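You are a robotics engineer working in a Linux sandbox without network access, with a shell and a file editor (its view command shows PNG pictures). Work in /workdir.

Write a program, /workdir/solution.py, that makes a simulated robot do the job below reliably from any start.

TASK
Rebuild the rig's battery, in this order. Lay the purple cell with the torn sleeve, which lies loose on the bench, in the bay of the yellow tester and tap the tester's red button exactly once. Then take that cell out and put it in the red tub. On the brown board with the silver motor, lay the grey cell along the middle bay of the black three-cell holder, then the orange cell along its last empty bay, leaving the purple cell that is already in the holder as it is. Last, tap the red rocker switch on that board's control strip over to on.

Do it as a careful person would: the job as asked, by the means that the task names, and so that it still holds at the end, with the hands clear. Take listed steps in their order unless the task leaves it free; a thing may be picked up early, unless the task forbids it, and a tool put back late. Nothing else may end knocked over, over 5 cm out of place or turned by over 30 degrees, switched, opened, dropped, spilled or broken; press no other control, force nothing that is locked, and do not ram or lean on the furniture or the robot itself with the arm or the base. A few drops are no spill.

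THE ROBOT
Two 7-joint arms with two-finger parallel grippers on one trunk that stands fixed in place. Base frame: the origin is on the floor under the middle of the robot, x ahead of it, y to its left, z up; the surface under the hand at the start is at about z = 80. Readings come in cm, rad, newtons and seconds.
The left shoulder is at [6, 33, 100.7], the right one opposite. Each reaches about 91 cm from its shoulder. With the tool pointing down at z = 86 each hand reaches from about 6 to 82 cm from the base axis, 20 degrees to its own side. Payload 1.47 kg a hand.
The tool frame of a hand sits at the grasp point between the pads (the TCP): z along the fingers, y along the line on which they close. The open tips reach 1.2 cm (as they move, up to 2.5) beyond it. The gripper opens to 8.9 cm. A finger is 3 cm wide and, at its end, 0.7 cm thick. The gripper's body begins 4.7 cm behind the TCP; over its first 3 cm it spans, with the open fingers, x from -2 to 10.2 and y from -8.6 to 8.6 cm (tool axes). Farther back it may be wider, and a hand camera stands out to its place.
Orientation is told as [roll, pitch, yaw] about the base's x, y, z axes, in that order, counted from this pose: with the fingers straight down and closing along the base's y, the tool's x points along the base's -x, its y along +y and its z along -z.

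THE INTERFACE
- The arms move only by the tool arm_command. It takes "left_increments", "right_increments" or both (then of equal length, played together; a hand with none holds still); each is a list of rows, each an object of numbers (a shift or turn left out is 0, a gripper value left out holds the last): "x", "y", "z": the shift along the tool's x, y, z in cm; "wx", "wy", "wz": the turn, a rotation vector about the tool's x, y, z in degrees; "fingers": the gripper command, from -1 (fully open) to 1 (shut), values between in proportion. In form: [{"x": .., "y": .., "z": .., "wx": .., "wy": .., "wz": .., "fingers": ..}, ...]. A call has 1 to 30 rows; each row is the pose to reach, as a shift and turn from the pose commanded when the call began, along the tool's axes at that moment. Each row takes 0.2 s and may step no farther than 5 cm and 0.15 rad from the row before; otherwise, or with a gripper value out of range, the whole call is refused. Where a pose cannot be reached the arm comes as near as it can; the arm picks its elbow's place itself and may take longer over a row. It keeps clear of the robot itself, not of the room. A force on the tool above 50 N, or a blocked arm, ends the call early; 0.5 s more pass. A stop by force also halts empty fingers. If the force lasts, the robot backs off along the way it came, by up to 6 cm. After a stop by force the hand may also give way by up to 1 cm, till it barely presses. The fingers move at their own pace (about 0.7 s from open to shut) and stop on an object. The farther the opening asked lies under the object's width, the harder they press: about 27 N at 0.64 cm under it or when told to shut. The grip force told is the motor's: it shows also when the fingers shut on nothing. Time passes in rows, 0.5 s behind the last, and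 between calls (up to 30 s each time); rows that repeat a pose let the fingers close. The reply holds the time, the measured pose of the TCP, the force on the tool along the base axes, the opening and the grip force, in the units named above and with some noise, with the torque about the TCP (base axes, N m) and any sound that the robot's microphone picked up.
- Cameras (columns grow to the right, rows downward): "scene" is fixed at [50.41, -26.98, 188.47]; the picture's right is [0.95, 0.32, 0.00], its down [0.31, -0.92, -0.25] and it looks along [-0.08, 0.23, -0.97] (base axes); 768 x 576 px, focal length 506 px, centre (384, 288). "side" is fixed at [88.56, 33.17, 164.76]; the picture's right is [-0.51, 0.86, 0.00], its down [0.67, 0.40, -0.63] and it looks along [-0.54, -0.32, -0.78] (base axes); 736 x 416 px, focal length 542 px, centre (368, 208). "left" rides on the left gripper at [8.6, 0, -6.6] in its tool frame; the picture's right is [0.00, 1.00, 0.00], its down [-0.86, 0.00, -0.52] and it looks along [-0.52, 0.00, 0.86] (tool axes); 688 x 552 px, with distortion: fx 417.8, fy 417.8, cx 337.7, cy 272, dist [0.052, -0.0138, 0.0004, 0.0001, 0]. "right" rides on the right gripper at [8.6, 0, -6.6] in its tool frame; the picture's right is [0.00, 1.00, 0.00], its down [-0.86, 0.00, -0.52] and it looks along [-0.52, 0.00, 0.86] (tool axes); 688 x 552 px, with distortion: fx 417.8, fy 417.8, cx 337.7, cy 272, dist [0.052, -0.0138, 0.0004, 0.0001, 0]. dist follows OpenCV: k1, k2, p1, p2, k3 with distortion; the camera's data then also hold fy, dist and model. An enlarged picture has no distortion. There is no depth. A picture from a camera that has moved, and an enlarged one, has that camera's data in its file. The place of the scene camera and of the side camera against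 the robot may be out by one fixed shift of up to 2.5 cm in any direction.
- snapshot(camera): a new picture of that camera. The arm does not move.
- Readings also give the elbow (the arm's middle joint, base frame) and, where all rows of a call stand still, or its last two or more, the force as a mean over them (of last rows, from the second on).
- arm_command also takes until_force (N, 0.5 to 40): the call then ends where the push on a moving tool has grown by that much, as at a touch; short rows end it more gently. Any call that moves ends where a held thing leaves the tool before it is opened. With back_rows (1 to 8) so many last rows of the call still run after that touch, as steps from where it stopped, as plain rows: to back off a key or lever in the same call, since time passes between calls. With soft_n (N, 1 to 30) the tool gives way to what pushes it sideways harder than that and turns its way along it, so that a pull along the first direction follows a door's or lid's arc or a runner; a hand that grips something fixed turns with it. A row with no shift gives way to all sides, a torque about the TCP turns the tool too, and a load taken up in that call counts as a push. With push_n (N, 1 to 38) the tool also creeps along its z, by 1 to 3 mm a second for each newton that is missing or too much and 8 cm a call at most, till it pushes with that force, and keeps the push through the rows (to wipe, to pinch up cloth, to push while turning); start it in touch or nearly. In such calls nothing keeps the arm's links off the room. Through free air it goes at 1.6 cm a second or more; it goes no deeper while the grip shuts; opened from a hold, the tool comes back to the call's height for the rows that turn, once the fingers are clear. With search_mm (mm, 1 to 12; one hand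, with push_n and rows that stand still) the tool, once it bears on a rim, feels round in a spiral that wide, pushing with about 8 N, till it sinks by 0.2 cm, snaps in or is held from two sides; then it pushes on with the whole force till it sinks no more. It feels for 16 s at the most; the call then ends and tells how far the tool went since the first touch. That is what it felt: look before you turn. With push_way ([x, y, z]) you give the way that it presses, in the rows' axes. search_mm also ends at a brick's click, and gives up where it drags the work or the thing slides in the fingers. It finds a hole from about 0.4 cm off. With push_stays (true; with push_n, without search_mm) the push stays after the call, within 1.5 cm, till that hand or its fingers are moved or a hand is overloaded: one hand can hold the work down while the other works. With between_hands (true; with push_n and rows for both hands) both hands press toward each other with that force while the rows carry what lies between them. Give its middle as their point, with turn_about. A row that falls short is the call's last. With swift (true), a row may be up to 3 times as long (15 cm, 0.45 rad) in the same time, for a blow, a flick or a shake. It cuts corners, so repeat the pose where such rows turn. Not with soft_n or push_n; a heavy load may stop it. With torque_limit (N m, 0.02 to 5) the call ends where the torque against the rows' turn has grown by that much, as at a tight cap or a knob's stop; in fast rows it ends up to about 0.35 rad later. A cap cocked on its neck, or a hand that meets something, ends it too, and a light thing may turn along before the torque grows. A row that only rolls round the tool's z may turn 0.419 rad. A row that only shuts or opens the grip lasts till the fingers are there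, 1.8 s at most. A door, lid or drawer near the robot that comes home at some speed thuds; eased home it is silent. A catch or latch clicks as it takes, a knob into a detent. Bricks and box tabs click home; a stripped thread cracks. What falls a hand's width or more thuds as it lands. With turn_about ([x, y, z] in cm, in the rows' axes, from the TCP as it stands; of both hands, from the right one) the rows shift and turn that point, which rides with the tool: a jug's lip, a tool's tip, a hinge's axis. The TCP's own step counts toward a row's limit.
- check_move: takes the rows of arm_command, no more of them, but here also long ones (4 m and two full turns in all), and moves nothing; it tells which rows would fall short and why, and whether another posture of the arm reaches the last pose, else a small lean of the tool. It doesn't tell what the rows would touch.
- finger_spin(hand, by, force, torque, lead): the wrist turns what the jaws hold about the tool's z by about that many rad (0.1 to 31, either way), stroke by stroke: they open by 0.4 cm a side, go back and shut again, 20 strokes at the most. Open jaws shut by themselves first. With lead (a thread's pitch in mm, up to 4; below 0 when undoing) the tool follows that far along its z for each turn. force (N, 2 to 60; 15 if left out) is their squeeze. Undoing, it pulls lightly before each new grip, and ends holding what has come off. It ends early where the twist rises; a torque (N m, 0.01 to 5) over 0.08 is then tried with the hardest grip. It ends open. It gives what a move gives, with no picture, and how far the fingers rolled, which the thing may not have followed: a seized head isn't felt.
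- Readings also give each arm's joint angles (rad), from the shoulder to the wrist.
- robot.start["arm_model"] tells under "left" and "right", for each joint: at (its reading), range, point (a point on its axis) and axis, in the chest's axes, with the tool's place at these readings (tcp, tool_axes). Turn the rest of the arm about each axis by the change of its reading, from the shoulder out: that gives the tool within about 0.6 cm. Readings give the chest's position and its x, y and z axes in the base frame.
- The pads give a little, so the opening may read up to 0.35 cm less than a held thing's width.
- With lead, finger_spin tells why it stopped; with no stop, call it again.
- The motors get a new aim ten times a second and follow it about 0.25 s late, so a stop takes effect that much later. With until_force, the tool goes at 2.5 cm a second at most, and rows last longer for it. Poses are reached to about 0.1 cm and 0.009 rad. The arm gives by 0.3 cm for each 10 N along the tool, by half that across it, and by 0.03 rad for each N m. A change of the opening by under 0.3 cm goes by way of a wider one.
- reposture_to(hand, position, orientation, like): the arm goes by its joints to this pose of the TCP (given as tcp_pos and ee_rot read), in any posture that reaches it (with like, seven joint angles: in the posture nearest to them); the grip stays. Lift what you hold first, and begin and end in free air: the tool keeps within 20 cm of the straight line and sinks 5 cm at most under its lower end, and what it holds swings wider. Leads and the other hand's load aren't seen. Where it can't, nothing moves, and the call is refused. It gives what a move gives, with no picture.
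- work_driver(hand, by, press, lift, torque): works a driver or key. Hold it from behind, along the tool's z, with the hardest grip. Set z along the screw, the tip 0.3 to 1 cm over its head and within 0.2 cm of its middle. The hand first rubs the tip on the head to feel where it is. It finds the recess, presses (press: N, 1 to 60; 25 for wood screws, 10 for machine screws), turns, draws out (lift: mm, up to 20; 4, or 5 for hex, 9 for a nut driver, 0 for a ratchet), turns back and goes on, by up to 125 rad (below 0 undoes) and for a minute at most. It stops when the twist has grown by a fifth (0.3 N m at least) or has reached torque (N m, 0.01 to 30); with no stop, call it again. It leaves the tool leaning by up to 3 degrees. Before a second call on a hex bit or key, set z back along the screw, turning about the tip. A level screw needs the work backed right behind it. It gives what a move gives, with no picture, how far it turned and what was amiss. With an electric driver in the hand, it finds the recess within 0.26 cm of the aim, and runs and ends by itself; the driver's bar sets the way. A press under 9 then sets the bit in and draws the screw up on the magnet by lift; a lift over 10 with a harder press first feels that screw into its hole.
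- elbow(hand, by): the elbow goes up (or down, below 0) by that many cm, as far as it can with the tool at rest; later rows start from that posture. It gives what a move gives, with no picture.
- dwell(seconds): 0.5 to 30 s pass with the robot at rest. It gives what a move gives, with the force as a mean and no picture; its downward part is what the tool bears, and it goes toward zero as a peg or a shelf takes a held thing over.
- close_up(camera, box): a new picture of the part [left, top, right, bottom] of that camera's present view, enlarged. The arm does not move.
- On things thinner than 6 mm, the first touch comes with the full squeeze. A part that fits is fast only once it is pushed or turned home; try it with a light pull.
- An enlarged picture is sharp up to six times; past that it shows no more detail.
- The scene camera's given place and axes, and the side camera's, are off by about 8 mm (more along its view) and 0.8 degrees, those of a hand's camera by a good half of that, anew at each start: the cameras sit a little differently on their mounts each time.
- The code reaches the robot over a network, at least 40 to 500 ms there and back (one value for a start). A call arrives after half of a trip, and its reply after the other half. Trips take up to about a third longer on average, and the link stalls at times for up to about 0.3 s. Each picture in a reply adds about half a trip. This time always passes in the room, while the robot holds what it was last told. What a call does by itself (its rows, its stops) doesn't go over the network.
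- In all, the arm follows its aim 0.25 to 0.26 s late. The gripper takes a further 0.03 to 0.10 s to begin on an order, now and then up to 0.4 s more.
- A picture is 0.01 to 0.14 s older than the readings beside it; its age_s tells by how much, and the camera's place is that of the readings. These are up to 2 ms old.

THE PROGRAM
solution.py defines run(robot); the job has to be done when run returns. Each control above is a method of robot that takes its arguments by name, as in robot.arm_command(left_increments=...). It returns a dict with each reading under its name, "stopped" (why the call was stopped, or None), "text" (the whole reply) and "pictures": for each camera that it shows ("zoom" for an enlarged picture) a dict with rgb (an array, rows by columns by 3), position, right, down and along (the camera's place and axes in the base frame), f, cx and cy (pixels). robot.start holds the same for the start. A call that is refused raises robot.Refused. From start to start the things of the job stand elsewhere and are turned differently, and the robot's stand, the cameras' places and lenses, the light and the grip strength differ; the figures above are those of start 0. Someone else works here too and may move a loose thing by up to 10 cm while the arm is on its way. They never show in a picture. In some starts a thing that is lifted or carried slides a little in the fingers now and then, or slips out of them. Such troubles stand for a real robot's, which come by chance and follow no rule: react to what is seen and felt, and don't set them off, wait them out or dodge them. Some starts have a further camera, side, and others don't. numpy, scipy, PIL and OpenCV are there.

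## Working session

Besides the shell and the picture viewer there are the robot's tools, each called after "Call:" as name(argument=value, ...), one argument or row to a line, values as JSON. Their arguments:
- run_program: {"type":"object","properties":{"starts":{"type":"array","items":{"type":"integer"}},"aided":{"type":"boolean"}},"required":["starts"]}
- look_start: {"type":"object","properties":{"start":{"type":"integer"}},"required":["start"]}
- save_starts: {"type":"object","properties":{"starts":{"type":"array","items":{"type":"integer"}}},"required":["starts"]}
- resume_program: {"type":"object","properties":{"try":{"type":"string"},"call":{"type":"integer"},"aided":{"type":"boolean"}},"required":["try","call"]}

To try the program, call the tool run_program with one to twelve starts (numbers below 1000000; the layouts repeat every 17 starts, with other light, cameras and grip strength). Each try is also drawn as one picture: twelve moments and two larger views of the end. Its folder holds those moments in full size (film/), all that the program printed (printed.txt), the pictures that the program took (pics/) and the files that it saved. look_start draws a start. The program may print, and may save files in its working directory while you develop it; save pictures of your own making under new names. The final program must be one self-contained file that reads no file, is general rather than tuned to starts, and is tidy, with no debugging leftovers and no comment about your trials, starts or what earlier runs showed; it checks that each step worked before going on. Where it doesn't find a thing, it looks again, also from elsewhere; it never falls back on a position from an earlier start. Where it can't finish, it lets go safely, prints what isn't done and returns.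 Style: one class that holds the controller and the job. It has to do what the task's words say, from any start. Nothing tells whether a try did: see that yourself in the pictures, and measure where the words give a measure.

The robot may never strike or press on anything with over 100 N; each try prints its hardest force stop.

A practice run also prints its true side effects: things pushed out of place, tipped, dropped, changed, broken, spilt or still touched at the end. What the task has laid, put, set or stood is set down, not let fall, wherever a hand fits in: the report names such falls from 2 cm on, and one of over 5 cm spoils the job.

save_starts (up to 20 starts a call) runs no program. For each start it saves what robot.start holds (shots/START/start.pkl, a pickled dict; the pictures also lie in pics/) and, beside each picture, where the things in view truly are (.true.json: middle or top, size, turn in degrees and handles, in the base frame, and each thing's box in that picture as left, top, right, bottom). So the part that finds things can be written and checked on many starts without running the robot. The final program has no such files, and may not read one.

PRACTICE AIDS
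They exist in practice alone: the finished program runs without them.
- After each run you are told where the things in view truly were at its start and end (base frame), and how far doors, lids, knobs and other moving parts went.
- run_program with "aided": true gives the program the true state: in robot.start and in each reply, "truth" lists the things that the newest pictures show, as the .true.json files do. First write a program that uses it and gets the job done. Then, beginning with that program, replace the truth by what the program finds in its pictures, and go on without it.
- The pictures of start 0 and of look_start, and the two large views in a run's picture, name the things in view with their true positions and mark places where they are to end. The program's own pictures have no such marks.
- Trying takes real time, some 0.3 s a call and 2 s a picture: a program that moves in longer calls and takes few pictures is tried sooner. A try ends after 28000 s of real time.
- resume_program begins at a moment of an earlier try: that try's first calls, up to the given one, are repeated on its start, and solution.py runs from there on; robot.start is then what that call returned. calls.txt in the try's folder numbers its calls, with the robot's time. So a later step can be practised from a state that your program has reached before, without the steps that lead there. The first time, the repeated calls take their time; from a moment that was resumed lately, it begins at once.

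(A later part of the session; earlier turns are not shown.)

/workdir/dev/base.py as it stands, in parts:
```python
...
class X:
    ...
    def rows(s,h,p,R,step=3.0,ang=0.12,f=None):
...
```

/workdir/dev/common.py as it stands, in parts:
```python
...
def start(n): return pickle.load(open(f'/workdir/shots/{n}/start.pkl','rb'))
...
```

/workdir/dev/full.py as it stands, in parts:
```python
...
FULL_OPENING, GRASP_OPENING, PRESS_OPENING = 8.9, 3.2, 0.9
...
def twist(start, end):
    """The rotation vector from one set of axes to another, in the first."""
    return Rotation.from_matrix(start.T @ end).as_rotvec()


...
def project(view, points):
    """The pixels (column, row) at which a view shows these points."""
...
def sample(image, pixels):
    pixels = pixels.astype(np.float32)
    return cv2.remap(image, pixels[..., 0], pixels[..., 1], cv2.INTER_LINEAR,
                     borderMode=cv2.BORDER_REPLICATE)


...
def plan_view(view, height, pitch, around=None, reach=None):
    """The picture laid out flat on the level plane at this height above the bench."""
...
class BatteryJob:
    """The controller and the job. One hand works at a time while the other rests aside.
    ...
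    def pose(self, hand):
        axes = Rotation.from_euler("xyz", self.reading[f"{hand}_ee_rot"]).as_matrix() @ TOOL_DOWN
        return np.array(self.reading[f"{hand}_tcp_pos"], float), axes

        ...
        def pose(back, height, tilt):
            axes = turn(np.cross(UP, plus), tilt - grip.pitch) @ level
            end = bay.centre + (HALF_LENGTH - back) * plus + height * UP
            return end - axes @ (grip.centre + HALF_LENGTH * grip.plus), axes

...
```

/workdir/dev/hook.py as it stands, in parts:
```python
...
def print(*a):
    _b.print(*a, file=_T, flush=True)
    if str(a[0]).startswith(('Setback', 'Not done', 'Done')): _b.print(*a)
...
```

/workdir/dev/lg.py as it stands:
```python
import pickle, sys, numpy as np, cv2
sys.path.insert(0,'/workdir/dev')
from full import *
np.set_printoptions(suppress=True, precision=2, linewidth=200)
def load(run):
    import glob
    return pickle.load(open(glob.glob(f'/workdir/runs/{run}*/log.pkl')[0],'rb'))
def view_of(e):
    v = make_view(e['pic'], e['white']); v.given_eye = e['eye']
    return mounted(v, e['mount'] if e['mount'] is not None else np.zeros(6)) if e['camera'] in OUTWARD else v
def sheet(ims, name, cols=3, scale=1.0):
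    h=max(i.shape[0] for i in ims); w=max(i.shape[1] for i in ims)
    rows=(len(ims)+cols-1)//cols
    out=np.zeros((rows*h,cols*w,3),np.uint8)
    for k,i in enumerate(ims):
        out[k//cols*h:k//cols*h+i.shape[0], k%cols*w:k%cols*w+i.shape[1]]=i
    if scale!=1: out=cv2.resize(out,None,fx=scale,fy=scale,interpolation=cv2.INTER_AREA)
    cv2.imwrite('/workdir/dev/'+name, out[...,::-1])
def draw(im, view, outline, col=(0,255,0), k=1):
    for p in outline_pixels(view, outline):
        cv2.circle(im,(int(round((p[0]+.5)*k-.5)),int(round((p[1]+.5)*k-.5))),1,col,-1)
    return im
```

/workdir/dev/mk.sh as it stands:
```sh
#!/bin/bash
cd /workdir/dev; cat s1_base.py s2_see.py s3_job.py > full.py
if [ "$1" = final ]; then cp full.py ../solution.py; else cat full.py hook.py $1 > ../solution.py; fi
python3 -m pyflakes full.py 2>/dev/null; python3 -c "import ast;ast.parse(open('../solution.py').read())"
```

```bash
cd /workdir/dev && cat > t4.py <<'E'
from lg import *
L=load('023_start7')
for i,e in enumerate(L): 
    if e['camera']=='scene': s=e
v=view_of(s)
c=np.array([62,8,80.5])
plan=plan_view(v,0.5,0.05,c,22)
px=project(v,plan.places); im=sample(s['pic']['rgb'],px)
im=np.ascontiguousarray(im[::-1,::-1])
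e=[e for e in L if 'holder' in e['known']][0]
ims=[im]
i0=[i for i,e in enumerate(L) if 'holder' in e['known']][0]
ims.append(cv2.resize(L[i0-1]['pic']['rgb'],None,fx=1.3,fy=1.3))
sheet(ims,'o.png',2)
E
python3 t4.py
```

```text
(no output)
```

View /workdir/dev/o.png

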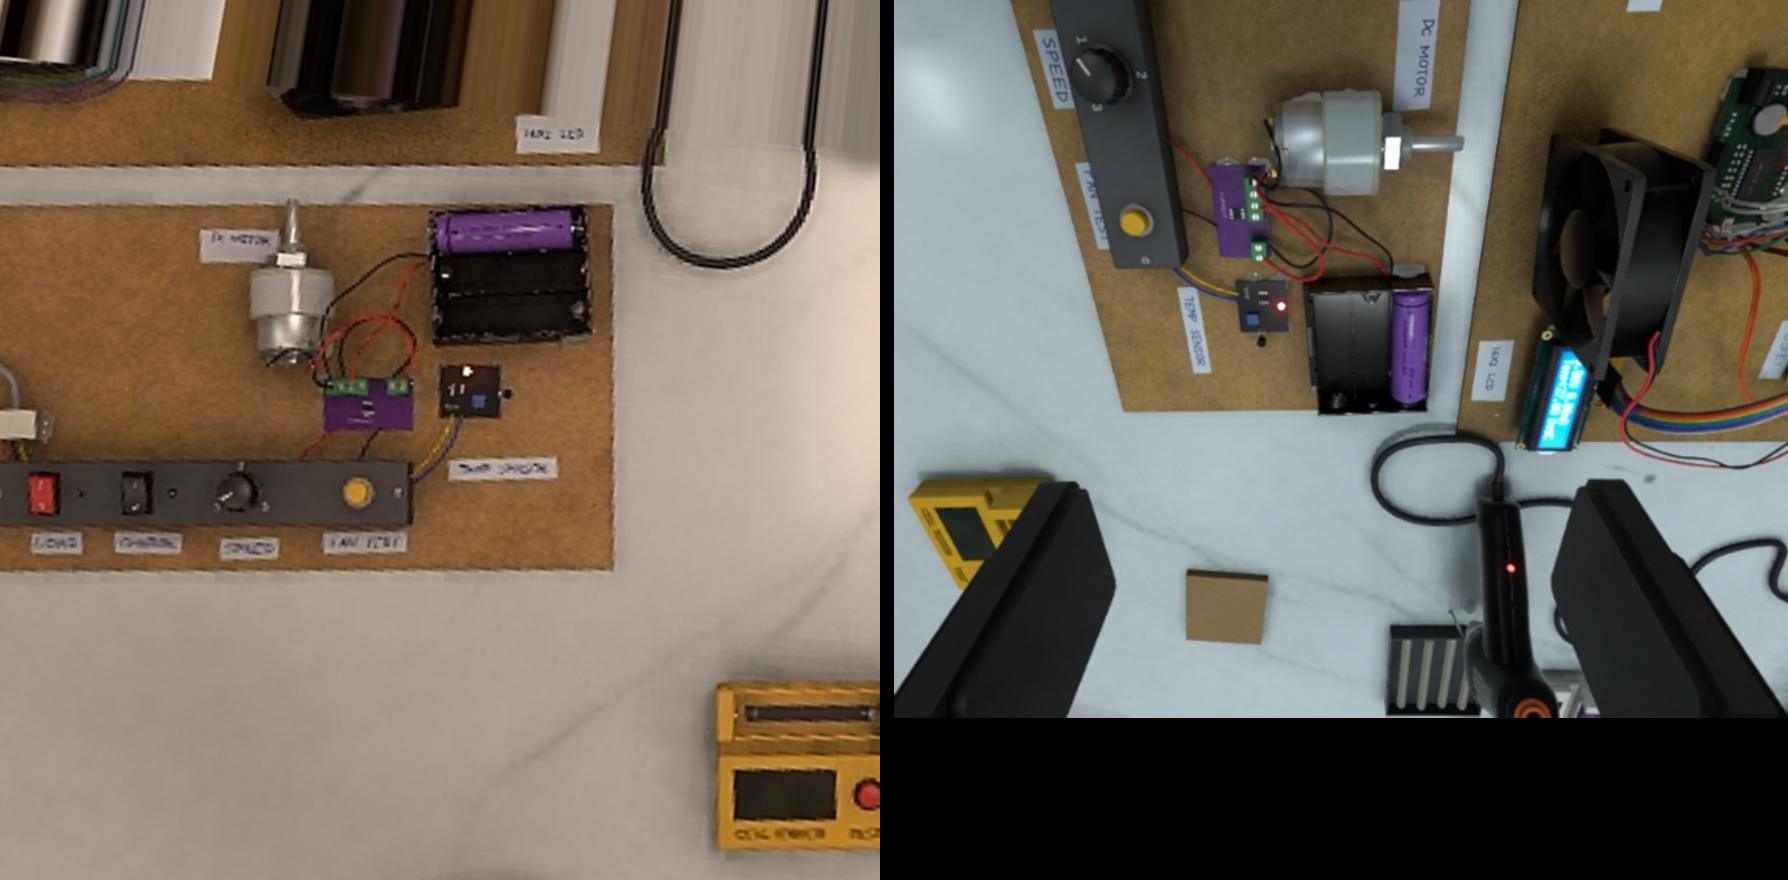

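```bash
cd /workdir/dev && cat > inj.py <<'E'

# ---- development: injected slips ----
SEED = 0
_rng = [None]; _left = [None]; _cur = [None]; _count = {}
_play3 = BatteryJob.play
def _play4(self, poses, opening=None, **o):
    if _rng[0] is None:
        _rng[0] = np.random.default_rng(SEED + int(self.robot.start['pictures']['scene']['rgb'].sum()))
    if self.held is not _cur[0]:
        _cur[0] = self.held; _left[0] = None
        if self.held:
            key = (self.held.name, self.tapped)
            _count[key] = _count.get(key, 0) + 1
            if _count[key] == 1: _left[0] = int(_rng[0].integers(*SLIP_ROWS.get(key, (3, 24))))
    if _left[0] is not None and self.held and 'until_force' not in o:
        if _left[0] < len(poses):
            k = _left[0]; _left[0] = None
            origin, frame = self.aim[self.hand]; rows = []
            for j, (place, axes) in enumerate((poses + poses[-1:] * 2)[:k + 2]):
                values = np.r_[(place - origin) @ frame, np.degrees(twist(frame, axes))]
                rows.append(dict(zip(("x", "y", "z", "wx", "wy", "wz"), values.tolist())))
                if j >= k: rows[-1]['fingers'] = 1 - 2 * 2.6 / FULL_OPENING
            r = self.robot.arm_command(**{f"{self.hand}_increments": rows})
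            self.reading = r; self.aim[self.hand] = self.pose(self.hand)
            print('Setback (injected) slip of', self.held.name, 'at', self.pose(self.hand)[0])
            return _play3(self, [self.aim[self.hand]] * 4, 0.0)
        _left[0] -= len(poses)
    return _play3(self, poses, opening, **o)
BatteryJob.play = _play4
SLIP_ROWS = {}
E
./mk.sh inj.py
```

```text
(no output)
```

Call:
run_program(
  starts=[0,3,9,13],
  aided=true,
)

```text
start 0: the program ran to its end; ended at 700 s after 356 calls; force stops 0; side effects: none; picture: runs/024_start0/film.png
truly, at the start (base frame, cm): lithium cell with the torn sleeve middle [40.2, 13.4, 80.9], turned -123.0 degrees; tester bay top [48.0, -16.8, 81.3], turned -90.0 degrees; test button middle [44.1, -19.9, 82.3], slid to -0.0 (shut 0.0, open 0.2); spent cell tub middle [35.8, -45.1, 82.0], turned -19.0 degrees; grey lithium cell middle [48.6, 22.0, 80.9], turned 59.0 degrees; centre holder bay top [69.6, -2.8, 80.4], turned -88.0 degrees; orange lithium cell middle [35.0, 30.4, 80.9], turned 76.0 degrees; front holder bay top [67.6, -2.4, 80.4], turned -88.0 degrees; load switch middle [58.8, 20.0, 82.4], turned to -12.0 degrees (shut -12.0, open 12.0); cell tester middle [45.4, -17.0, 81.5], turned -90.0 degrees; tester bay spring middle [48.0, -20.2, 82.2], slid to -0.16 (shut -0.2, open 0.1); charge switch middle [58.8, 15.5, 82.4], turned to -12.0 degrees (shut -12.0, open 12.0); speed dial middle [58.8, 10.5, 82.9], turned to 0.0 degrees (shut 0.0, open 240.0); fibreboard offcut middle [58.0, 35.0, 80.1], turned -20.0 degrees; fan test button middle [58.8, 4.8, 82.5], slid to -0.0 (shut 0.0, open 0.2); battery board middle [64.0, 8.5, 82.2], turned -90.0 degrees
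truly, at the end (base frame, cm): lithium cell with the torn sleeve middle [37.4, -45.2, 81.1], turned 161.0 degrees; tester bay top [48.0, -16.8, 81.3], turned -90.0 degrees; test button middle [44.1, -19.9, 82.3], slid to -0.0 (shut 0.0, open 0.2); spent cell tub middle [35.8, -45.1, 82.0], turned -19.0 degrees; grey lithium cell middle [69.6, -2.8, 81.4], turned -88.0 degrees; centre holder bay top [69.6, -2.8, 80.4], turned -88.0 degrees; orange lithium cell middle [51.2, -2.4, 80.9], turned 76.0 degrees; front holder bay top [67.6, -2.4, 80.4], turned -88.0 degrees; load switch middle [58.9, 20.0, 82.4], turned to 12.0 degrees (shut -12.0, open 12.0); cap middle [41.5, -70.0, 92.9], turned -90.0 degrees; bottle of rinse water middle [41.5, -70.0, 86.8], turned -90.0 degrees; fibreboard offcut middle [58.0, 35.0, 80.1], turned -20.0 degrees; cell tester middle [45.4, -17.0, 81.5], turned -90.0 degrees; flux cleaning toothbrush middle [32.5, -75.0, 80.8], turned -82.0 degrees; fibreboard mounting pad middle [59.0, -26.5, 80.3], turned -98.0 degrees; wired circuit board middle [66.0, 50.0, 81.0], turned -84.0 degrees
truly, parts that move: test button slides from 0 (shut) to 2 (open) mm: -0 at the start, -0 to -0 on the way, -0 at the end; load switch turns from -12 (shut) to 12 (open) degrees: -12 at the start, -12 to 12 on the way, 12 at the end; tester bay spring slides from -2 (shut) to 1 (open) mm: -1.6 at the start, -1.6 to 1.1 on the way, -1.6 at the end; charge switch turns from -12 (shut) to 12 (open) degrees: -12 at the start, -12 to -12 on the way, -12 at the end; speed dial turns from 0 (shut) to 240 (open) degrees: 0 at the start, 0 to 0 on the way, 0 at the end; fan test button slides from 0 (shut) to 2 (open) mm: -0 at the start, -0 to -0 on the way,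 -0 at the end; front holder bay spring slides from -2 (shut) to 1 (open) mm: -1.6 at the start, -1.6 to -1.6 on the way, -1.6 at the end; centre holder bay spring slides from -2 (shut) to 1 (open) mm: -1.6 at the start, -1.6 to -0.1 on the way, -0.1 at the end
Setback (injected) slip of purple cell at [43.4   4.07 87.83]
Setback: the purple cell slipped out of the fingers
Setback (injected) slip of purple cell at [ 40.35 -33.12  87.89]
Setback: the purple cell slipped out of the fingers
Setback: something is in the way of the purple cell
Setback: something is in the way of the purple cell
Setback (injected) slip of grey cell at [54.6  -2.78 87.77]
Setback: the grey cell slipped out of the fingers
Setback (injected) slip of orange cell at [53.89 -2.91 87.87]
Setback: the orange cell slipped out of the fingers
Setback: the lamp beside the rocker stays dark
Setback: the lamp beside the rocker stays dark
Setback: the lamp beside the rocker stays dark
Setback: the lamp beside the rocker stays dark
Setback: the lamp beside the rocker stays dark
Setback: the lamp beside the rocker stays dark
Setback: the lamp beside the rocker stays dark
Not done: switch the rocker on

start 3: the program ran to its end; ended at 404 s after 171 calls; force stops 0; side effects: none; picture: runs/024_start3/film.png
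truly, at the start (base frame, cm): lithium cell with the torn sleeve middle [54.3, -8.9, 80.9], turned 138.0 degrees; tester bay top [43.0, -11.8, 81.3], turned -90.0 degrees; test button middle [39.1, -14.9, 82.3], slid to -0.0 (shut 0.0, open 0.2); spent cell tub middle [31.2, -29.6, 82.0], turned 19.0 degrees; grey lithium cell middle [33.4, -6.6, 80.9], turned 86.0 degrees; centre holder bay top [64.6, 2.2, 80.4], turned -88.0 degrees; orange lithium cell middle [34.9, 36.1, 80.9], turned -153.0 degrees; front holder bay top [62.6, 2.6, 80.4], turned -88.0 degrees; load switch middle [53.8, 25.0, 82.4], turned to -12.0 degrees (shut -12.0, open 12.0); tester bay spring middle [43.0, -15.2, 82.2], slid to -0.16 (shut -0.2, open 0.1); cell tester middle [40.4, -12.0, 81.5], turned -90.0 degrees; speed dial middle [53.8, 15.5, 82.9], turned to 0.0 degrees (shut 0.0, open 240.0); charge switch middle [53.8, 20.5, 82.4], turned to -12.0 degrees (shut -12.0, open 12.0); fibreboard mounting pad middle [54.0, -21.5, 80.3], turned -98.0 degrees; fan test button middle [53.8, 9.8, 82.5], slid to -0.0 (shut 0.0, open 0.2); battery board middle [59.0, 13.5, 82.2], turned -90.0 degrees
truly, at the end (base frame, cm): lithium cell with the torn sleeve middle [43.3, -11.6, 82.7], turned 86.0 degrees; tester bay top [43.7, -11.6, 81.3], turned -84.0 degrees; test button middle [40.1, -15.1, 82.3], slid to -0.0 (shut 0.0, open 0.2); spent cell tub middle [31.2, -29.6, 82.0], turned 19.0 degrees; grey lithium cell middle [33.4, -6.6, 80.9], turned 86.0 degrees; centre holder bay top [64.6, 2.2, 80.4], turned -88.0 degrees; orange lithium cell middle [34.9, 36.1, 80.9], turned -153.0 degrees; front holder bay top [62.6, 2.6, 80.4], turned -88.0 degrees; load switch middle [53.8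, 25.0, 82.4], turned to -12.0 degrees (shut -12.0, open 12.0); bottle of rinse water middle [36.5, -65.0, 86.8], turned -90.0 degrees; fibreboard offcut middle [53.0, 40.0, 80.1], turned -20.0 degrees; flux cleaning toothbrush middle [27.5, -70.0, 80.8], turned -82.0 degrees; fibreboard offcut middle [60.0, 38.8, 80.1], turned 20.0 degrees; lab beaker middle [38.0, -75.5, 84.7], turned -90.0 degrees; charge switch middle [53.8, 20.5, 82.4], turned to -12.0 degrees (shut -12.0, open 12.0); heatproof board middle [61.0, 54.0, 80.2], turned -90.0 degrees
truly, parts that move: test button slides from 0 (shut) to 2 (open) mm: -0 at the start, -0 to -0 on the way, -0 at the end; load switch turns from -12 (shut) to 12 (open) degrees: -12 at the start, -12 to -12 on the way, -12 at the end; tester bay spring slides from -2 (shut) to 1 (open) mm: -1.6 at the start, -1.6 to 0.9 on the way, -1.6 at the end; speed dial turns from 0 (shut) to 240 (open) degrees: 0 at the start, 0 to 0 on the way, 0 at the end; charge switch turns from -12 (shut) to 12 (open) degrees: -12 at the start, -12 to -12 on the way, -12 at the end; fan test button slides from 0 (shut) to 2 (open) mm: -0 at the start, -0 to -0 on the way, -0 at the end; front holder bay spring slides from -2 (shut) to 1 (open) mm: -1.6 at the start, -1.6 to -1.6 on the way, -1.6 at the end; centre holder bay spring slides from -2 (shut) to 1 (open) mm: -1.6 at the start, -1.6 to -1.6 on the way, -1.6 at the end
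Setback (injected) slip of purple cell at [ 43.05 -12.59  87.43]
Setback: the purple cell slipped out of the fingers
Setback (injected) slip of purple cell at [ 40.9  -16.18  87.81]
Setback: the purple cell slipped out of the fingers
Setback: the fingers did not come down beside the cell
Setback: the fingers did not come down beside the cell
Setback: the fingers did not come down beside the cell
Setback: the fingers did not come down beside the cell
Setback: the fingers did not come down beside the cell
Setback: the fingers did not come down beside the cell
Not done: put the torn cell in the tub; lay the grey cell in the middle bay; lay the orange cell in the last bay; switch the rocker on

start 9: the program ran to its end; ended at 635 s after 279 calls; force stops 0; side effects: none; picture: runs/024_start9/film.png
truly, at the start (base frame, cm): lithium cell with the torn sleeve middle [40.0, 15.6, 80.9], turned -60.0 degrees; tester bay top [48.0, -16.8, 81.3], turned -90.0 degrees; test button middle [44.1, -19.9, 82.3], slid to -0.0 (shut 0.0, open 0.2); spent cell tub middle [47.3, -55.2, 82.0], turned 132.0 degrees; grey lithium cell middle [32.8, 9.2, 80.9], turned -15.0 degrees; centre holder bay top [69.6, -2.8, 80.4], turned -88.0 degrees; orange lithium cell middle [47.2, 32.1, 80.9], turned 9.0 degrees; front holder bay top [67.6, -2.4, 80.4], turned -88.0 degrees; load switch middle [58.8, 20.0, 82.4], turned to -12.0 degrees (shut -12.0, open 12.0); cell tester middle [45.4, -17.0, 81.5], turned -90.0 degrees; tester bay spring middle [48.0, -20.2, 82.2], slid to -0.16 (shut -0.2, open 0.1); speed dial middle [58.8, 10.5, 82.9], turned to 0.0 degrees (shut 0.0, open 240.0); charge switch middle [58.8, 15.5, 82.4], turned to -12.0 degrees (shut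 -12.0, open 12.0); fan test button middle [58.8, 4.8, 82.5], slid to -0.0 (shut 0.0, open 0.2); battery board middle [64.0, 8.5, 82.2], turned -90.0 degrees; red motor wire middle [65.7, 4.3, 83.8]
truly, at the end (base frame, cm): lithium cell with the torn sleeve middle [48.1, -56.3, 81.1], turned 132.0 degrees; tester bay top [48.2, -17.1, 81.3], turned -93.0 degrees; test button middle [44.2, -20.1, 82.3], slid to -0.0 (shut 0.0, open 0.2); spent cell tub middle [47.3, -55.2, 82.0], turned 132.0 degrees; grey lithium cell middle [69.5, -2.8, 81.4], turned -88.0 degrees; centre holder bay top [69.6, -2.8, 80.4], turned -88.0 degrees; orange lithium cell middle [53.2, -2.9, 81.1], turned 12.0 degrees; front holder bay top [67.6, -2.4, 80.4], turned -88.0 degrees; load switch middle [58.8, 20.0, 82.4], turned to 12.0 degrees (shut -12.0, open 12.0); cap middle [41.5, -70.0, 92.9], turned -90.0 degrees; bottle of rinse water middle [41.5, -70.0, 86.8], turned -90.0 degrees; fibreboard offcut middle [58.0, 35.0, 80.1], turned -20.0 degrees; cell tester middle [45.6, -17.3, 81.5], turned -93.0 degrees; flux cleaning toothbrush middle [32.5, -75.0, 80.8], turned -82.0 degrees; fibreboard mounting pad middle [59.0, -26.5, 80.3], turned -98.0 degrees; wired circuit board middle [66.0, 50.0, 81.0], turned -84.0 degrees
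truly, parts that move: test button slides from 0 (shut) to 2 (open) mm: -0 at the start, -0 to -0 on the way, -0 at the end; load switch turns from -12 (shut) to 12 (open) degrees: -12 at the start, -12 to 12 on the way, 12 at the end; tester bay spring slides from -2 (shut) to 1 (open) mm: -1.6 at the start, -1.6 to 0.1 on the way, -1.6 at the end; speed dial turns from 0 (shut) to 240 (open) degrees: 0 at the start, 0 to 0 on the way, 0 at the end; charge switch turns from -12 (shut) to 12 (open) degrees: -12 at the start, -12 to -12 on the way, -12 at the end; fan test button slides from 0 (shut) to 2 (open) mm: -0 at the start, -0 to -0 on the way, -0 at the end; front holder bay spring slides from -2 (shut) to 1 (open) mm: -1.6 at the start, -1.6 to -1.6 on the way, -1.6 at the end; back holder bay spring slides from -2 (shut) to 1 (open) mm: -0.1 at the start, -0.2 to -0.1 on the way, -0.1 at the end
Setback (injected) slip of purple cell at [41.99  7.6  87.89]
Setback: the purple cell slipped out of the fingers
Setback (injected) slip of purple cell at [ 46.92 -42.31  88.03]
Setback: the purple cell slipped out of the fingers
Setback (injected) slip of grey cell at [48.53 -1.3  88.04]
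Setback: the grey cell slipped out of the fingers
Setback (injected) slip of orange cell at [53.06 -3.15 87.78]
Setback: the orange cell slipped out of the fingers
Setback: the lamp beside the rocker stays dark
Setback: the lamp beside the rocker stays dark
Setback: the lamp beside the rocker stays dark
Setback: the lamp beside the rocker stays dark
Setback: the lamp beside the rocker stays dark
Setback: the lamp beside the rocker stays dark
Setback: the lamp beside the rocker stays dark
Not done: switch the rocker on

start 13: the program ran to its end; ended at 362 s after 182 calls; force stops 0; side effects: none; picture: runs/024_start13/film.png
truly, at the start (base frame, cm): lithium cell with the torn sleeve middle [27.8, 8.5, 80.9], turned -58.0 degrees; tester bay top [48.0, -11.8, 81.3], turned -90.0 degrees; test button middle [44.1, -14.9, 82.3], slid to -0.0 (shut 0.0, open 0.2); spent cell tub middle [55.0, -32.9, 82.0], turned -26.0 degrees; grey lithium cell middle [42.8, 16.9, 80.9], turned 71.0 degrees; centre holder bay top [69.6, 2.2, 80.4], turned -88.0 degrees; orange lithium cell middle [41.3, 34.6, 80.9], turned 9.0 degrees; front holder bay top [67.6, 2.6, 80.4], turned -88.0 degrees; load switch middle [58.8, 25.0, 82.4], turned to -12.0 degrees (shut -12.0, open 12.0); tester bay spring middle [48.0, -15.2, 82.2], slid to -0.16 (shut -0.2, open 0.1); cell tester middle [45.4, -12.0, 81.5], turned -90.0 degrees; speed dial middle [58.8, 15.5, 82.9], turned to 0.0 degrees (shut 0.0, open 240.0); charge switch middle [58.8, 20.5, 82.4], turned to -12.0 degrees (shut -12.0, open 12.0); fan test button middle [58.8, 9.8, 82.5], slid to -0.0 (shut 0.0, open 0.2); battery board middle [64.0, 13.5, 82.2], turned -90.0 degrees; red motor wire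 middle [65.7, 9.3, 83.8]
truly, at the end (base frame, cm): lithium cell with the torn sleeve middle [46.2, -12.0, 82.9], turned -149.0 degrees; tester bay top [48.1, -11.9, 81.3], turned -91.0 degrees; test button middle [44.2, -15.0, 82.3], slid to -0.0 (shut 0.0, open 0.2); spent cell tub middle [55.0, -32.9, 82.0], turned -26.0 degrees; grey lithium cell middle [42.8, 16.9, 80.9], turned 71.0 degrees; centre holder bay top [69.6, 2.2, 80.4], turned -88.0 degrees; orange lithium cell middle [41.3, 34.6, 80.9], turned 9.0 degrees; front holder bay top [67.6, 2.6, 80.4], turned -88.0 degrees; load switch middle [58.8, 25.0, 82.4], turned to -12.0 degrees (shut -12.0, open 12.0); cap middle [41.5, -65.0, 92.9], turned -90.0 degrees; bottle of rinse water middle [41.5, -65.0, 86.8], turned -90.0 degrees; fibreboard offcut middle [58.0, 40.0, 80.1], turned -20.0 degrees; flux cleaning toothbrush middle [32.5, -70.0, 80.8], turned -82.0 degrees; lab beaker middle [43.0, -75.5, 84.7], turned -90.0 degrees; fibreboard offcut middle [65.0, 38.8, 80.1], turned 20.0 degrees; charge switch middle [58.8, 20.5, 82.4], turned to -12.0 degrees (shut -12.0, open 12.0)
truly, parts that move: test button slides from 0 (shut) to 2 (open) mm: -0 at the start, -0 to -0 on the way, -0 at the end; load switch turns from -12 (shut) to 12 (open) degrees: -12 at the start, -12 to -12 on the way, -12 at the end; tester bay spring slides from -2 (shut) to 1 (open) mm: -1.6 at the start, -1.6 to 0.8 on the way, -1.6 at the end; speed dial turns from 0 (shut) to 240 (open) degrees: 0 at the start, 0 to 0 on the way, 0 at the end; charge switch turns from -12 (shut) to 12 (open) degrees: -12 at the start, -12 to -12 on the way, -12 at the end; fan test button slides from 0 (shut) to 2 (open) mm: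 -0 at the start, -0 to -0 on the way, -0 at the end; front holder bay spring slides from -2 (shut) to 1 (open) mm: -1.6 at the start, -1.6 to -1.6 on the way, -1.6 at the end; motor shaft turns from 0 (shut) to 360 (open) degrees: 0 at the start, 0 to 0 on the way, 0 at the end
Setback (injected) slip of purple cell at [44.4  -8.38 87.78]
Setback: the purple cell slipped out of the fingers
Setback (injected) slip of purple cell at [ 49.01 -16.42  87.95]
Setback: the purple cell slipped out of the fingers
Setback: lost sight of the tester
Setback: lost sight of the tester
Setback: lost sight of the tester
Setback: lost sight of the tester
Setback: lost sight of the tester
Setback: lost sight of the tester
Not done: put the torn cell in the tub; lay the grey cell in the middle bay; lay the orange cell in the last bay; switch the rocker on
```

```bash
cd /workdir/runs; sed -n '/slip of purple cell at \[ 40.35/,/look_down_on grey/p' 024_start0/trace.txt | cut -c1-150; grep -n "lithiu" 024_start0/cells.txt | awk -F'[ s]' '{print}' | sed -n '/c9[0-9] /,/c150 /p' | cut -c1-170 | head -50; grep -A8 "slip of orange" 024_start0/trace.txt | cut -c1-150
```

```text
Setback (injected) slip of purple cell at [ 40.35 -33.12  87.89]
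Setback: the purple cell slipped out of the fingers
[241s #25 r] home_in tester 0.90 -> {centre=[ 47.99 -17.02  80.  ] yaw=89.58 score=1.47}
[241s #25 r] shows purple -> 0.00
[246s #26 r] home_in tub -> {centre=[ 35.79 -45.06  84.  ] yaw=160.71 score=1.99}
[246s #26 r] shows purple -> 0.00
[254s #27 r] look_down_on purple cell -> {centre=[ 43.28 -30.64  80.92] yaw=38.24 outline=0.61 ring=0.83 score=3.06}
[259s #28 r] home_in purple cell 3.20 -> {centre=[ 43.3  -30.68  80.92] yaw=38.56 outline=0.55 ring=0.66 score=2.81}
[264s #28 r] touch 3.20 3.00 -> 82.51
[274s #30 r] home_in tub -> {centre=[ 37.34 -45.59  84.  ] yaw=160.56 score=1.91}
[278s #30 r] touch 4.72 3.00 -> 87.19
Setback: something is in the way of the purple cell
[287s #30 r] touch 2.92 3.00 -> 83.19
[302s #31 r] home_in tester 0.90 -> {centre=[ 47.97 -16.99  80.  ] yaw=89.58 score=1.48}
[302s #31 r] shows purple -> 0.00
[308s #33 r] home_in tub -> {centre=[ 35.83 -45.06  84.  ] yaw=160.71 score=1.98}
[308s #33 r] shows purple -> 0.00
[313s #34 r] home_in purple cell 3.20 -> {centre=[ 43.16 -30.52  80.92] yaw=38.60 outline=0.52 ring=0.74 score=2.88}
[318s #34 r] touch 3.20 3.00 -> 82.49
[329s #36 r] home_in tub -> {centre=[ 37.45 -45.65  84.  ] yaw=161.57 score=1.90}
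[333s #36 r] touch 4.70 3.00 -> 87.19
Setback: something is in the way of the purple cell
[342s #36 r] touch 2.92 3.00 -> 83.19
[357s #37 r] home_in tester 0.90 -> {centre=[ 48.01 -17.    80.  ] yaw=89.65 score=1.48}
[357s #37 r] shows purple -> 0.00
[363s #39 r] home_in tub -> {centre=[ 35.84 -45.06  84.  ] yaw=160.71 score=1.98}
[363s #39 r] shows purple -> 0.00
[368s #40 r] home_in purple cell 3.20 -> {centre=[ 43.21 -30.68  80.92] yaw=38.56 outline=0.54 ring=0.71 score=2.87}
[373s #40 r] touch 3.20 3.00 -> 82.50
[384s #41 r] home_in tub -> {centre=[ 36.74 -45.36  84.  ] yaw=160.56 score=1.98}
[390s #41 r] touch 2.92 3.00 -> 83.41
[394s #42 r] home_in tub -> {centre=[ 36.09 -45.18  84.  ] yaw=160.82 score=1.91}
[394s #42 r] shows purple -> 0.10
[407s #43 l] look_down_on grey cell -> {centre=[48.62 22.03 80.92] yaw=58.44 outline=0.52 ring=0.82 score=2.98}
65:c90 196.1s r tcp [ 44.2  -19.89  85.97] gap 0.00 F [-0.2  0.5  0.8] | lithiu [48.1, -16.6, 82.2] yaw 91.0 z [81.1, 83.4] tool [3.2  3.95 3.79]
66:c91 199.1s r tcp [ 44.29 -19.88  87.22] gap 0.00 F [ 0.2 -0.3  0.4] | lithiu [48.1, -16.6, 82.2] yaw 91.0 z [81.1, 83.4] tool [3.19 3.89 5.01]
68:c93 201.5s r tcp [ 48.99 -17.7   90.03] gap 0.80 F [ 0.3  0.5 -0.7] | lithiu [48.1, -16.6, 82.2] yaw 91.0 z [81.1, 83.4] tool [ 1.17 -0.85  7.82]
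70:c97 208.8s r tcp [ 49.09 -17.73  90.02] gap 0.80 F [-0.6  0.   0.3] | lithiu [48.1, -16.6, 82.2] yaw 91.0 z [81.1, 83.4] tool [ 1.21 -1.    7.81]
71:c99 210.8s r tcp [ 47.96 -18.33  86.34] gap 2.39 F [-0.8 -0.5  0.4] | lithiu [48.1, -16.6, 82.2] yaw 91.0 z [81.1, 83.4] tool [1.76 0.16 4.13]
72:c100 211.8s r tcp [ 47.96 -18.31  86.36] gap 2.39 F [0.3 0.8 0.2] | lithiu [48.1, -16.6, 82.2] yaw 91.0 z [81.1, 83.4] tool [1.74 0.16 4.15]
73:c101 212.8s r tcp [ 48.05 -18.18  86.14] gap 2.39 F [-0.2  0.1  0.1] | lithiu [48.1, -16.6, 82.2] yaw 91.0 z [81.1, 83.4] tool [1.57 0.07 3.94]
74:c102 213.7s r tcp [ 48.15 -18.24  86.18] gap 2.39 F [ 0.1 -0.6 -0.4] | lithiu [48.1, -16.6, 82.2] yaw 91.0 z [81.1, 83.4] tool [ 1.63 -0.03  3.98]
75:c103 215.8s r tcp [ 48.28 -18.27  84.55] gap 2.39 F [-0.9  0.5  1.3] | lithiu [48.1, -16.5, 82.2] yaw 91.0 z [81.1, 83.4] tool [ 1.77 -0.16  2.35]
76:c104 217.4s r tcp [ 48.26 -18.27  84.56] gap 1.80 F [-0.7 -0.6 -0.1] | lithiu [48.2, -16.5, 82.2] yaw 91.0 z [81.1, 83.4] tool [ 1.77 -0.04  2.36]
77:c105 220.6s r tcp [ 48.37 -19.06  84.86] gap 1.84 F [-7.8 -0.8 20. ] | lithiu [48.4, -16.7, 83.1] yaw 90.0 z [81.1, 85.2] tool [1.69 0.05 2.41]
78:c106 222.7s r tcp [ 48.24 -19.1   86.8 ] gap 1.82 F [-0.8 -0.9 -0.6] | lithiu [48.2, -16.7, 85.1] yaw 90.0 z [83.0, 87.2] tool [ 1.74 -0.01  2.37]
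79:c107 224.1s r tcp [ 48.24 -18.26  87.92] gap 1.82 F [-0.1  0.4 -0.7] | lithiu [48.3, -16.5, 85.6] yaw 90.0 z [84.4, 86.7] tool [1.75 0.07 2.33]
80:c109 228.4s r tcp [ 40.36 -33.11  87.9 ] gap 0.00 F [-0.3 -0.3  0.3] | lithiu [43.3, -30.7, 80.9] yaw 38.0 z [79.7, 82.2] tool [ 3.72 -0.68  7.01]
88:c122 261.3s r tcp [ 42.89 -31.28  85.07] gap 3.20 F [ 0.5 -0.4  0.2] | lithiu [43.3, -30.7, 80.9] yaw 38.0 z [79.7, 82.2] tool [-0.72  0.2   4.16]
89:c123 264.0s r tcp [ 42.67 -31.24  82.51] gap 3.20 F [-0.5  0.7  0.5] | lithiu [43.3, -30.7, 80.9] yaw 38.0 z [79.7, 82.2] tool [-0.84  0.03  1.6 ]
90:c124 264.9s r tcp [ 42.76 -31.15  83.17] gap 3.20 F [0.3 0.6 0.7] | lithiu [43.3, -30.7, 80.9] yaw 38.0 z [79.7, 82.2] tool [-0.7   0.02  2.27]
91:c125 266.5s r tcp [ 42.77 -31.16  83.17] gap 1.84 F [-0.1 -0.3  0.7] | lithiu [43.4, -30.7, 80.9] yaw 39.0 z [79.7, 82.2] tool [-0.78 -0.03  2.27]
92:c126 268.1s r tcp [ 42.77 -31.16  87.97] gap 1.84 F [ 0.4  0.  -0.5] | lithiu [43.4, -30.7, 85.7] yaw 39.0 z [84.4, 87.0] tool [-0.78 -0.03  2.27]
93:c127 272.9s r tcp [ 37.03 -45.53  87.8 ] gap 1.84 F [ 0.  -0.7 -0.2] | lithiu [36.3, -45.3, 85.5] yaw 160.0 z [84.3, 86.8] tool [-0.75  0.04  2.3 ]
94:c129 274.4s r tcp [ 38.04 -45.84  87.81] gap 1.84 F [ 0.7 -0.8 -0.9] | lithiu [37.3, -45.6, 85.5] yaw 160.0 z [84.3, 86.8] tool [-0.77  0.03  2.31]
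95:c131 275.4s r tcp [ 38.69 -46.09  87.87] gap 1.84 F [ 0.3 -0.3 -0.3] | lithiu [38.0, -45.8, 85.6] yaw 160.0 z [84.3, 86.9] tool [-0.74 -0.03  2.27]
96:c132 276.7s r tcp [ 38.64 -46.02  87.2 ] gap 1.84 F [-0.5 -0.2  0.8] | lithiu [37.9, -45.7, 84.9] yaw 160.0 z [83.7, 86.2] tool [-0.79 -0.04  2.3 ]
97:c133 277.7s r tcp [ 38.7  -46.04  87.19] gap 1.84 F [-0.4 -0.3  1.1] | lithiu [38.0, -45.8, 84.9] yaw 160.0 z [83.7, 86.2] tool [-0.73  0.02  2.29]
98:c134 282.5s r tcp [ 42.77 -31.2   87.81] gap 1.84 F [ 0.   0.  -0.7] | lithiu [43.4, -30.7, 85.5] yaw 38.0 z [84.3, 86.8] tool [-0.79  0.02  2.31]
99:c135 284.4s r tcp [ 42.67 -31.14  85.43] gap 1.84 F [-0.2  0.3 -0.5] | lithiu [43.3, -30.7, 83.1] yaw 39.0 z [81.9, 84.4] tool [-0.75 -0.03  2.33]
100:c136 286.9s r tcp [ 42.7  -31.17  83.19] gap 1.84 F [ 0.4  0.4 -0.5] | lithiu [43.3, -30.7, 80.9] yaw 39.0 z [79.7, 82.2] tool [-0.75  0.01  2.29]
101:c137 288.5s r tcp [ 42.7  -31.17  83.19] gap 3.19 F [ 0.1  0.1 -0.5] | lithiu [43.1, -30.5, 80.9] yaw 39.0 z [79.8, 82.0] tool [-0.72  0.29  2.29]
110:c151 315.2s r tcp [ 42.63 -30.71  85.04] gap 3.25 F [ 0.3  0.7 -0.3] | lithiu [43.1, -30.5, 80.9] yaw 39.0 z [79.8, 82.0] tool [-0.5  -0.13  4.14]
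111:c152 317.9s r tcp [ 42.67 -30.93  82.49] gap 3.25 F [-0.9  0.   1.7] | lithiu [43.1, -30.5, 80.9] yaw 39.0 z [79.8, 82.0] tool [-0.6   0.07  1.59]
112:c153 318.9s r tcp [ 42.68 -30.9   83.2 ] gap 3.25 F [-0.2 -0.4 -1.4] | lithiu [43.1, -30.5, 80.9] yaw 39.0 z [79.8, 82.0] tool [-0.57  0.05  2.3 ]
113:c154 319.8s r tcp [ 42.58 -30.92  83.17] gap 3.25 F [-0.6  0.   0. ] | lithiu [43.1, -30.5, 80.9] yaw 39.0 z [79.8, 82.0] tool [-0.66  0.    2.27]
114:c155 321.4s r tcp [ 42.58 -30.92  83.17] gap 1.84 F [0. 0. 0.] | lithiu [43.1, -30.5, 80.9] yaw 39.0 z [79.8, 82.0] tool [-0.67  0.    2.27]
115:c156 323.0s r tcp [ 42.52 -30.96  87.89] gap 1.84 F [ 0.   0.1 -0.7] | lithiu [43.1, -30.5, 85.6] yaw 39.0 z [84.5, 86.8] tool [-0.74 -0.01  2.29]
116:c157 327.8s r tcp [ 37.21 -45.61  87.95] gap 1.84 F [0.  0.4 0.4] | lithiu [36.6, -45.4, 85.7] yaw 161.0 z [84.6, 86.8] tool [-0.63  0.01  2.25]
117:c159 329.3s r tcp [ 38.14 -45.95  87.9 ] gap 1.84 F [0.1 0.  0.1] | lithiu [37.5, -45.7, 85.6] yaw 161.0 z [84.5, 86.8] tool [-0.68 -0.02  2.3 ]
118:c161 330.3s r tcp [ 38.88 -46.15  87.96] gap 1.84 F [ 0.  -0.7 -0.9] | lithiu [38.2, -45.9, 85.7] yaw 162.0 z [84.6, 86.9] tool [-0.71 -0.02  2.26]
119:c162 331.7s r tcp [ 38.84 -46.16  87.18] gap 1.84 F [ 0.  -0.4  0.4] | lithiu [38.2, -45.9, 84.9] yaw 162.0 z [83.8, 86.1] tool [-0.68 -0.04  2.28]
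120:c163 332.8s r tcp [ 38.94 -46.17  87.19] gap 1.84 F [ 1.1 -0.6  1.1] | lithiu [38.3, -46.0, 84.9] yaw 162.0 z [83.8, 86.1] tool [-0.65  0.05  2.29]
121:c164 337.5s r tcp [ 42.56 -30.82  87.86] gap 1.84 F [ 0.5 -0.5 -0.9] | lithiu [43.1, -30.4, 85.6] yaw 39.0 z [84.4, 86.7] tool [-0.69 -0.    2.26]
122:c165 339.5s r tcp [ 42.47 -30.89  85.3 ] gap 1.84 F [-0.8 -0.1 -0.3] | lithiu [43.0, -30.5, 83.0] yaw 38.0 z [81.9, 84.2] tool [-0.66 -0.01  2.3 ]
123:c166 341.9s r tcp [ 42.51 -30.92  83.19] gap 1.84 F [-0.1  0.7  0.6] | lithiu [43.0, -30.5, 80.9] yaw 38.0 z [79.8, 82.1] tool [-0.65  0.03  2.29]
124:c167 343.5s r tcp [ 42.52 -30.92  83.19] gap 3.21 F [-0.2 -0.4 -0.3] | lithiu [43.2, -30.7, 80.9] yaw 38.0 z [79.7, 82.2] tool [-0.68 -0.24  2.29]
133:c181 370.4s r tcp [ 42.61 -31.11  85.18] gap 3.25 F [-0.1  0.2  0.2] | lithiu [43.2, -30.7, 80.9] yaw 38.0 z [79.7, 82.2] tool [-0.72 -0.03  4.28]
134:c182 373.2s r tcp [ 42.81 -31.19  82.5 ] gap 3.25 F [-0.1  0.1  1.2] | lithiu [43.2, -30.7, 80.9] yaw 38.0 z [79.7, 82.2] tool [-0.61  0.15  1.6 ]
135:c183 374.2s r tcp [ 42.61 -31.02  83.21] gap 3.25 F [ 0.9 -0.7 -0.8] | lithiu [43.2, -30.7, 80.9] yaw 38.0 z [79.7, 82.2] tool [-0.65 -0.12  2.31]
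136:c184 375.2s r tcp [ 42.7  -31.26  83.2 ] gap 3.25 F [-0.1 -0.7  0. ] | lithiu [43.2, -30.7, 80.9] yaw 38.0 z [79.7, 82.2] tool [-0.73  0.12  2.3 ]
137:c185 376.1s r tcp [ 42.63 -31.13  83.19] gap 3.25 F [0.4 1.  0.5] | lithiu [43.2, -30.7, 80.9] yaw 38.0 z [79.7, 82.2] tool [-0.73 -0.02  2.28]
138:c186 377.9s r tcp [ 42.62 -31.13  83.18] gap 1.81 F [-0.2 -0.4  0. ] | lithiu [43.2, -30.7, 80.9] yaw 39.0 z [79.7, 82.2] tool [-0.74 -0.03  2.27]
139:c187 379.5s r tcp [ 42.63 -30.95  87.86] gap 1.81 F [0.4 0.  0.1] | lithiu [43.2, -30.5, 85.6] yaw 39.0 z [84.3, 86.8] tool [-0.74 -0.    2.25]
Setback (injected) slip of orange cell at [53.89 -2.91 87.87]
Setback: the orange cell slipped out of the fingers
[565s #52 r] home_in holder 0.90 -> {centre=[71.54 -2.21 81.4 ] yaw=91.90 outline=0.70 ring=0.85 score=2.70}
[570s #52 r] touch 3.40 9.00 -> 84.44
[571s #52 r] press 0.00 -> -0.07
[582s #53 l] look_down_on rocker -> {centre=[58.83 20.07 82.55] yaw=180.00 score=0.98}
[584s #54 l] home_in rocker 0.00 -> {centre=[58.75 20.02 82.55] yaw=180.00 score=0.96}
      lamp_is_lit False
        F [ 0.4 -0.4  0.6] [59.56, 19.98, 87.35] ['heard: click']
```

```bash
cd /workdir/dev && cat > t5.py <<'E'
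from lg import *
ims=[]
for r,idx in (('024_start3',[-2]),('024_start13',[-1]),('024_start9',[-1])):
    L=load(r)
    if r=='024_start9':
        idx=[max(i for i,e in enumerate(L) if 'rocker' not in e['known'])-1]
    for i in idx: ims.append(L[i]['pic']['rgb'])
sheet(ims,'o.png',3,0.8)
E
python3 t5.py
```

```text
(no output)
```

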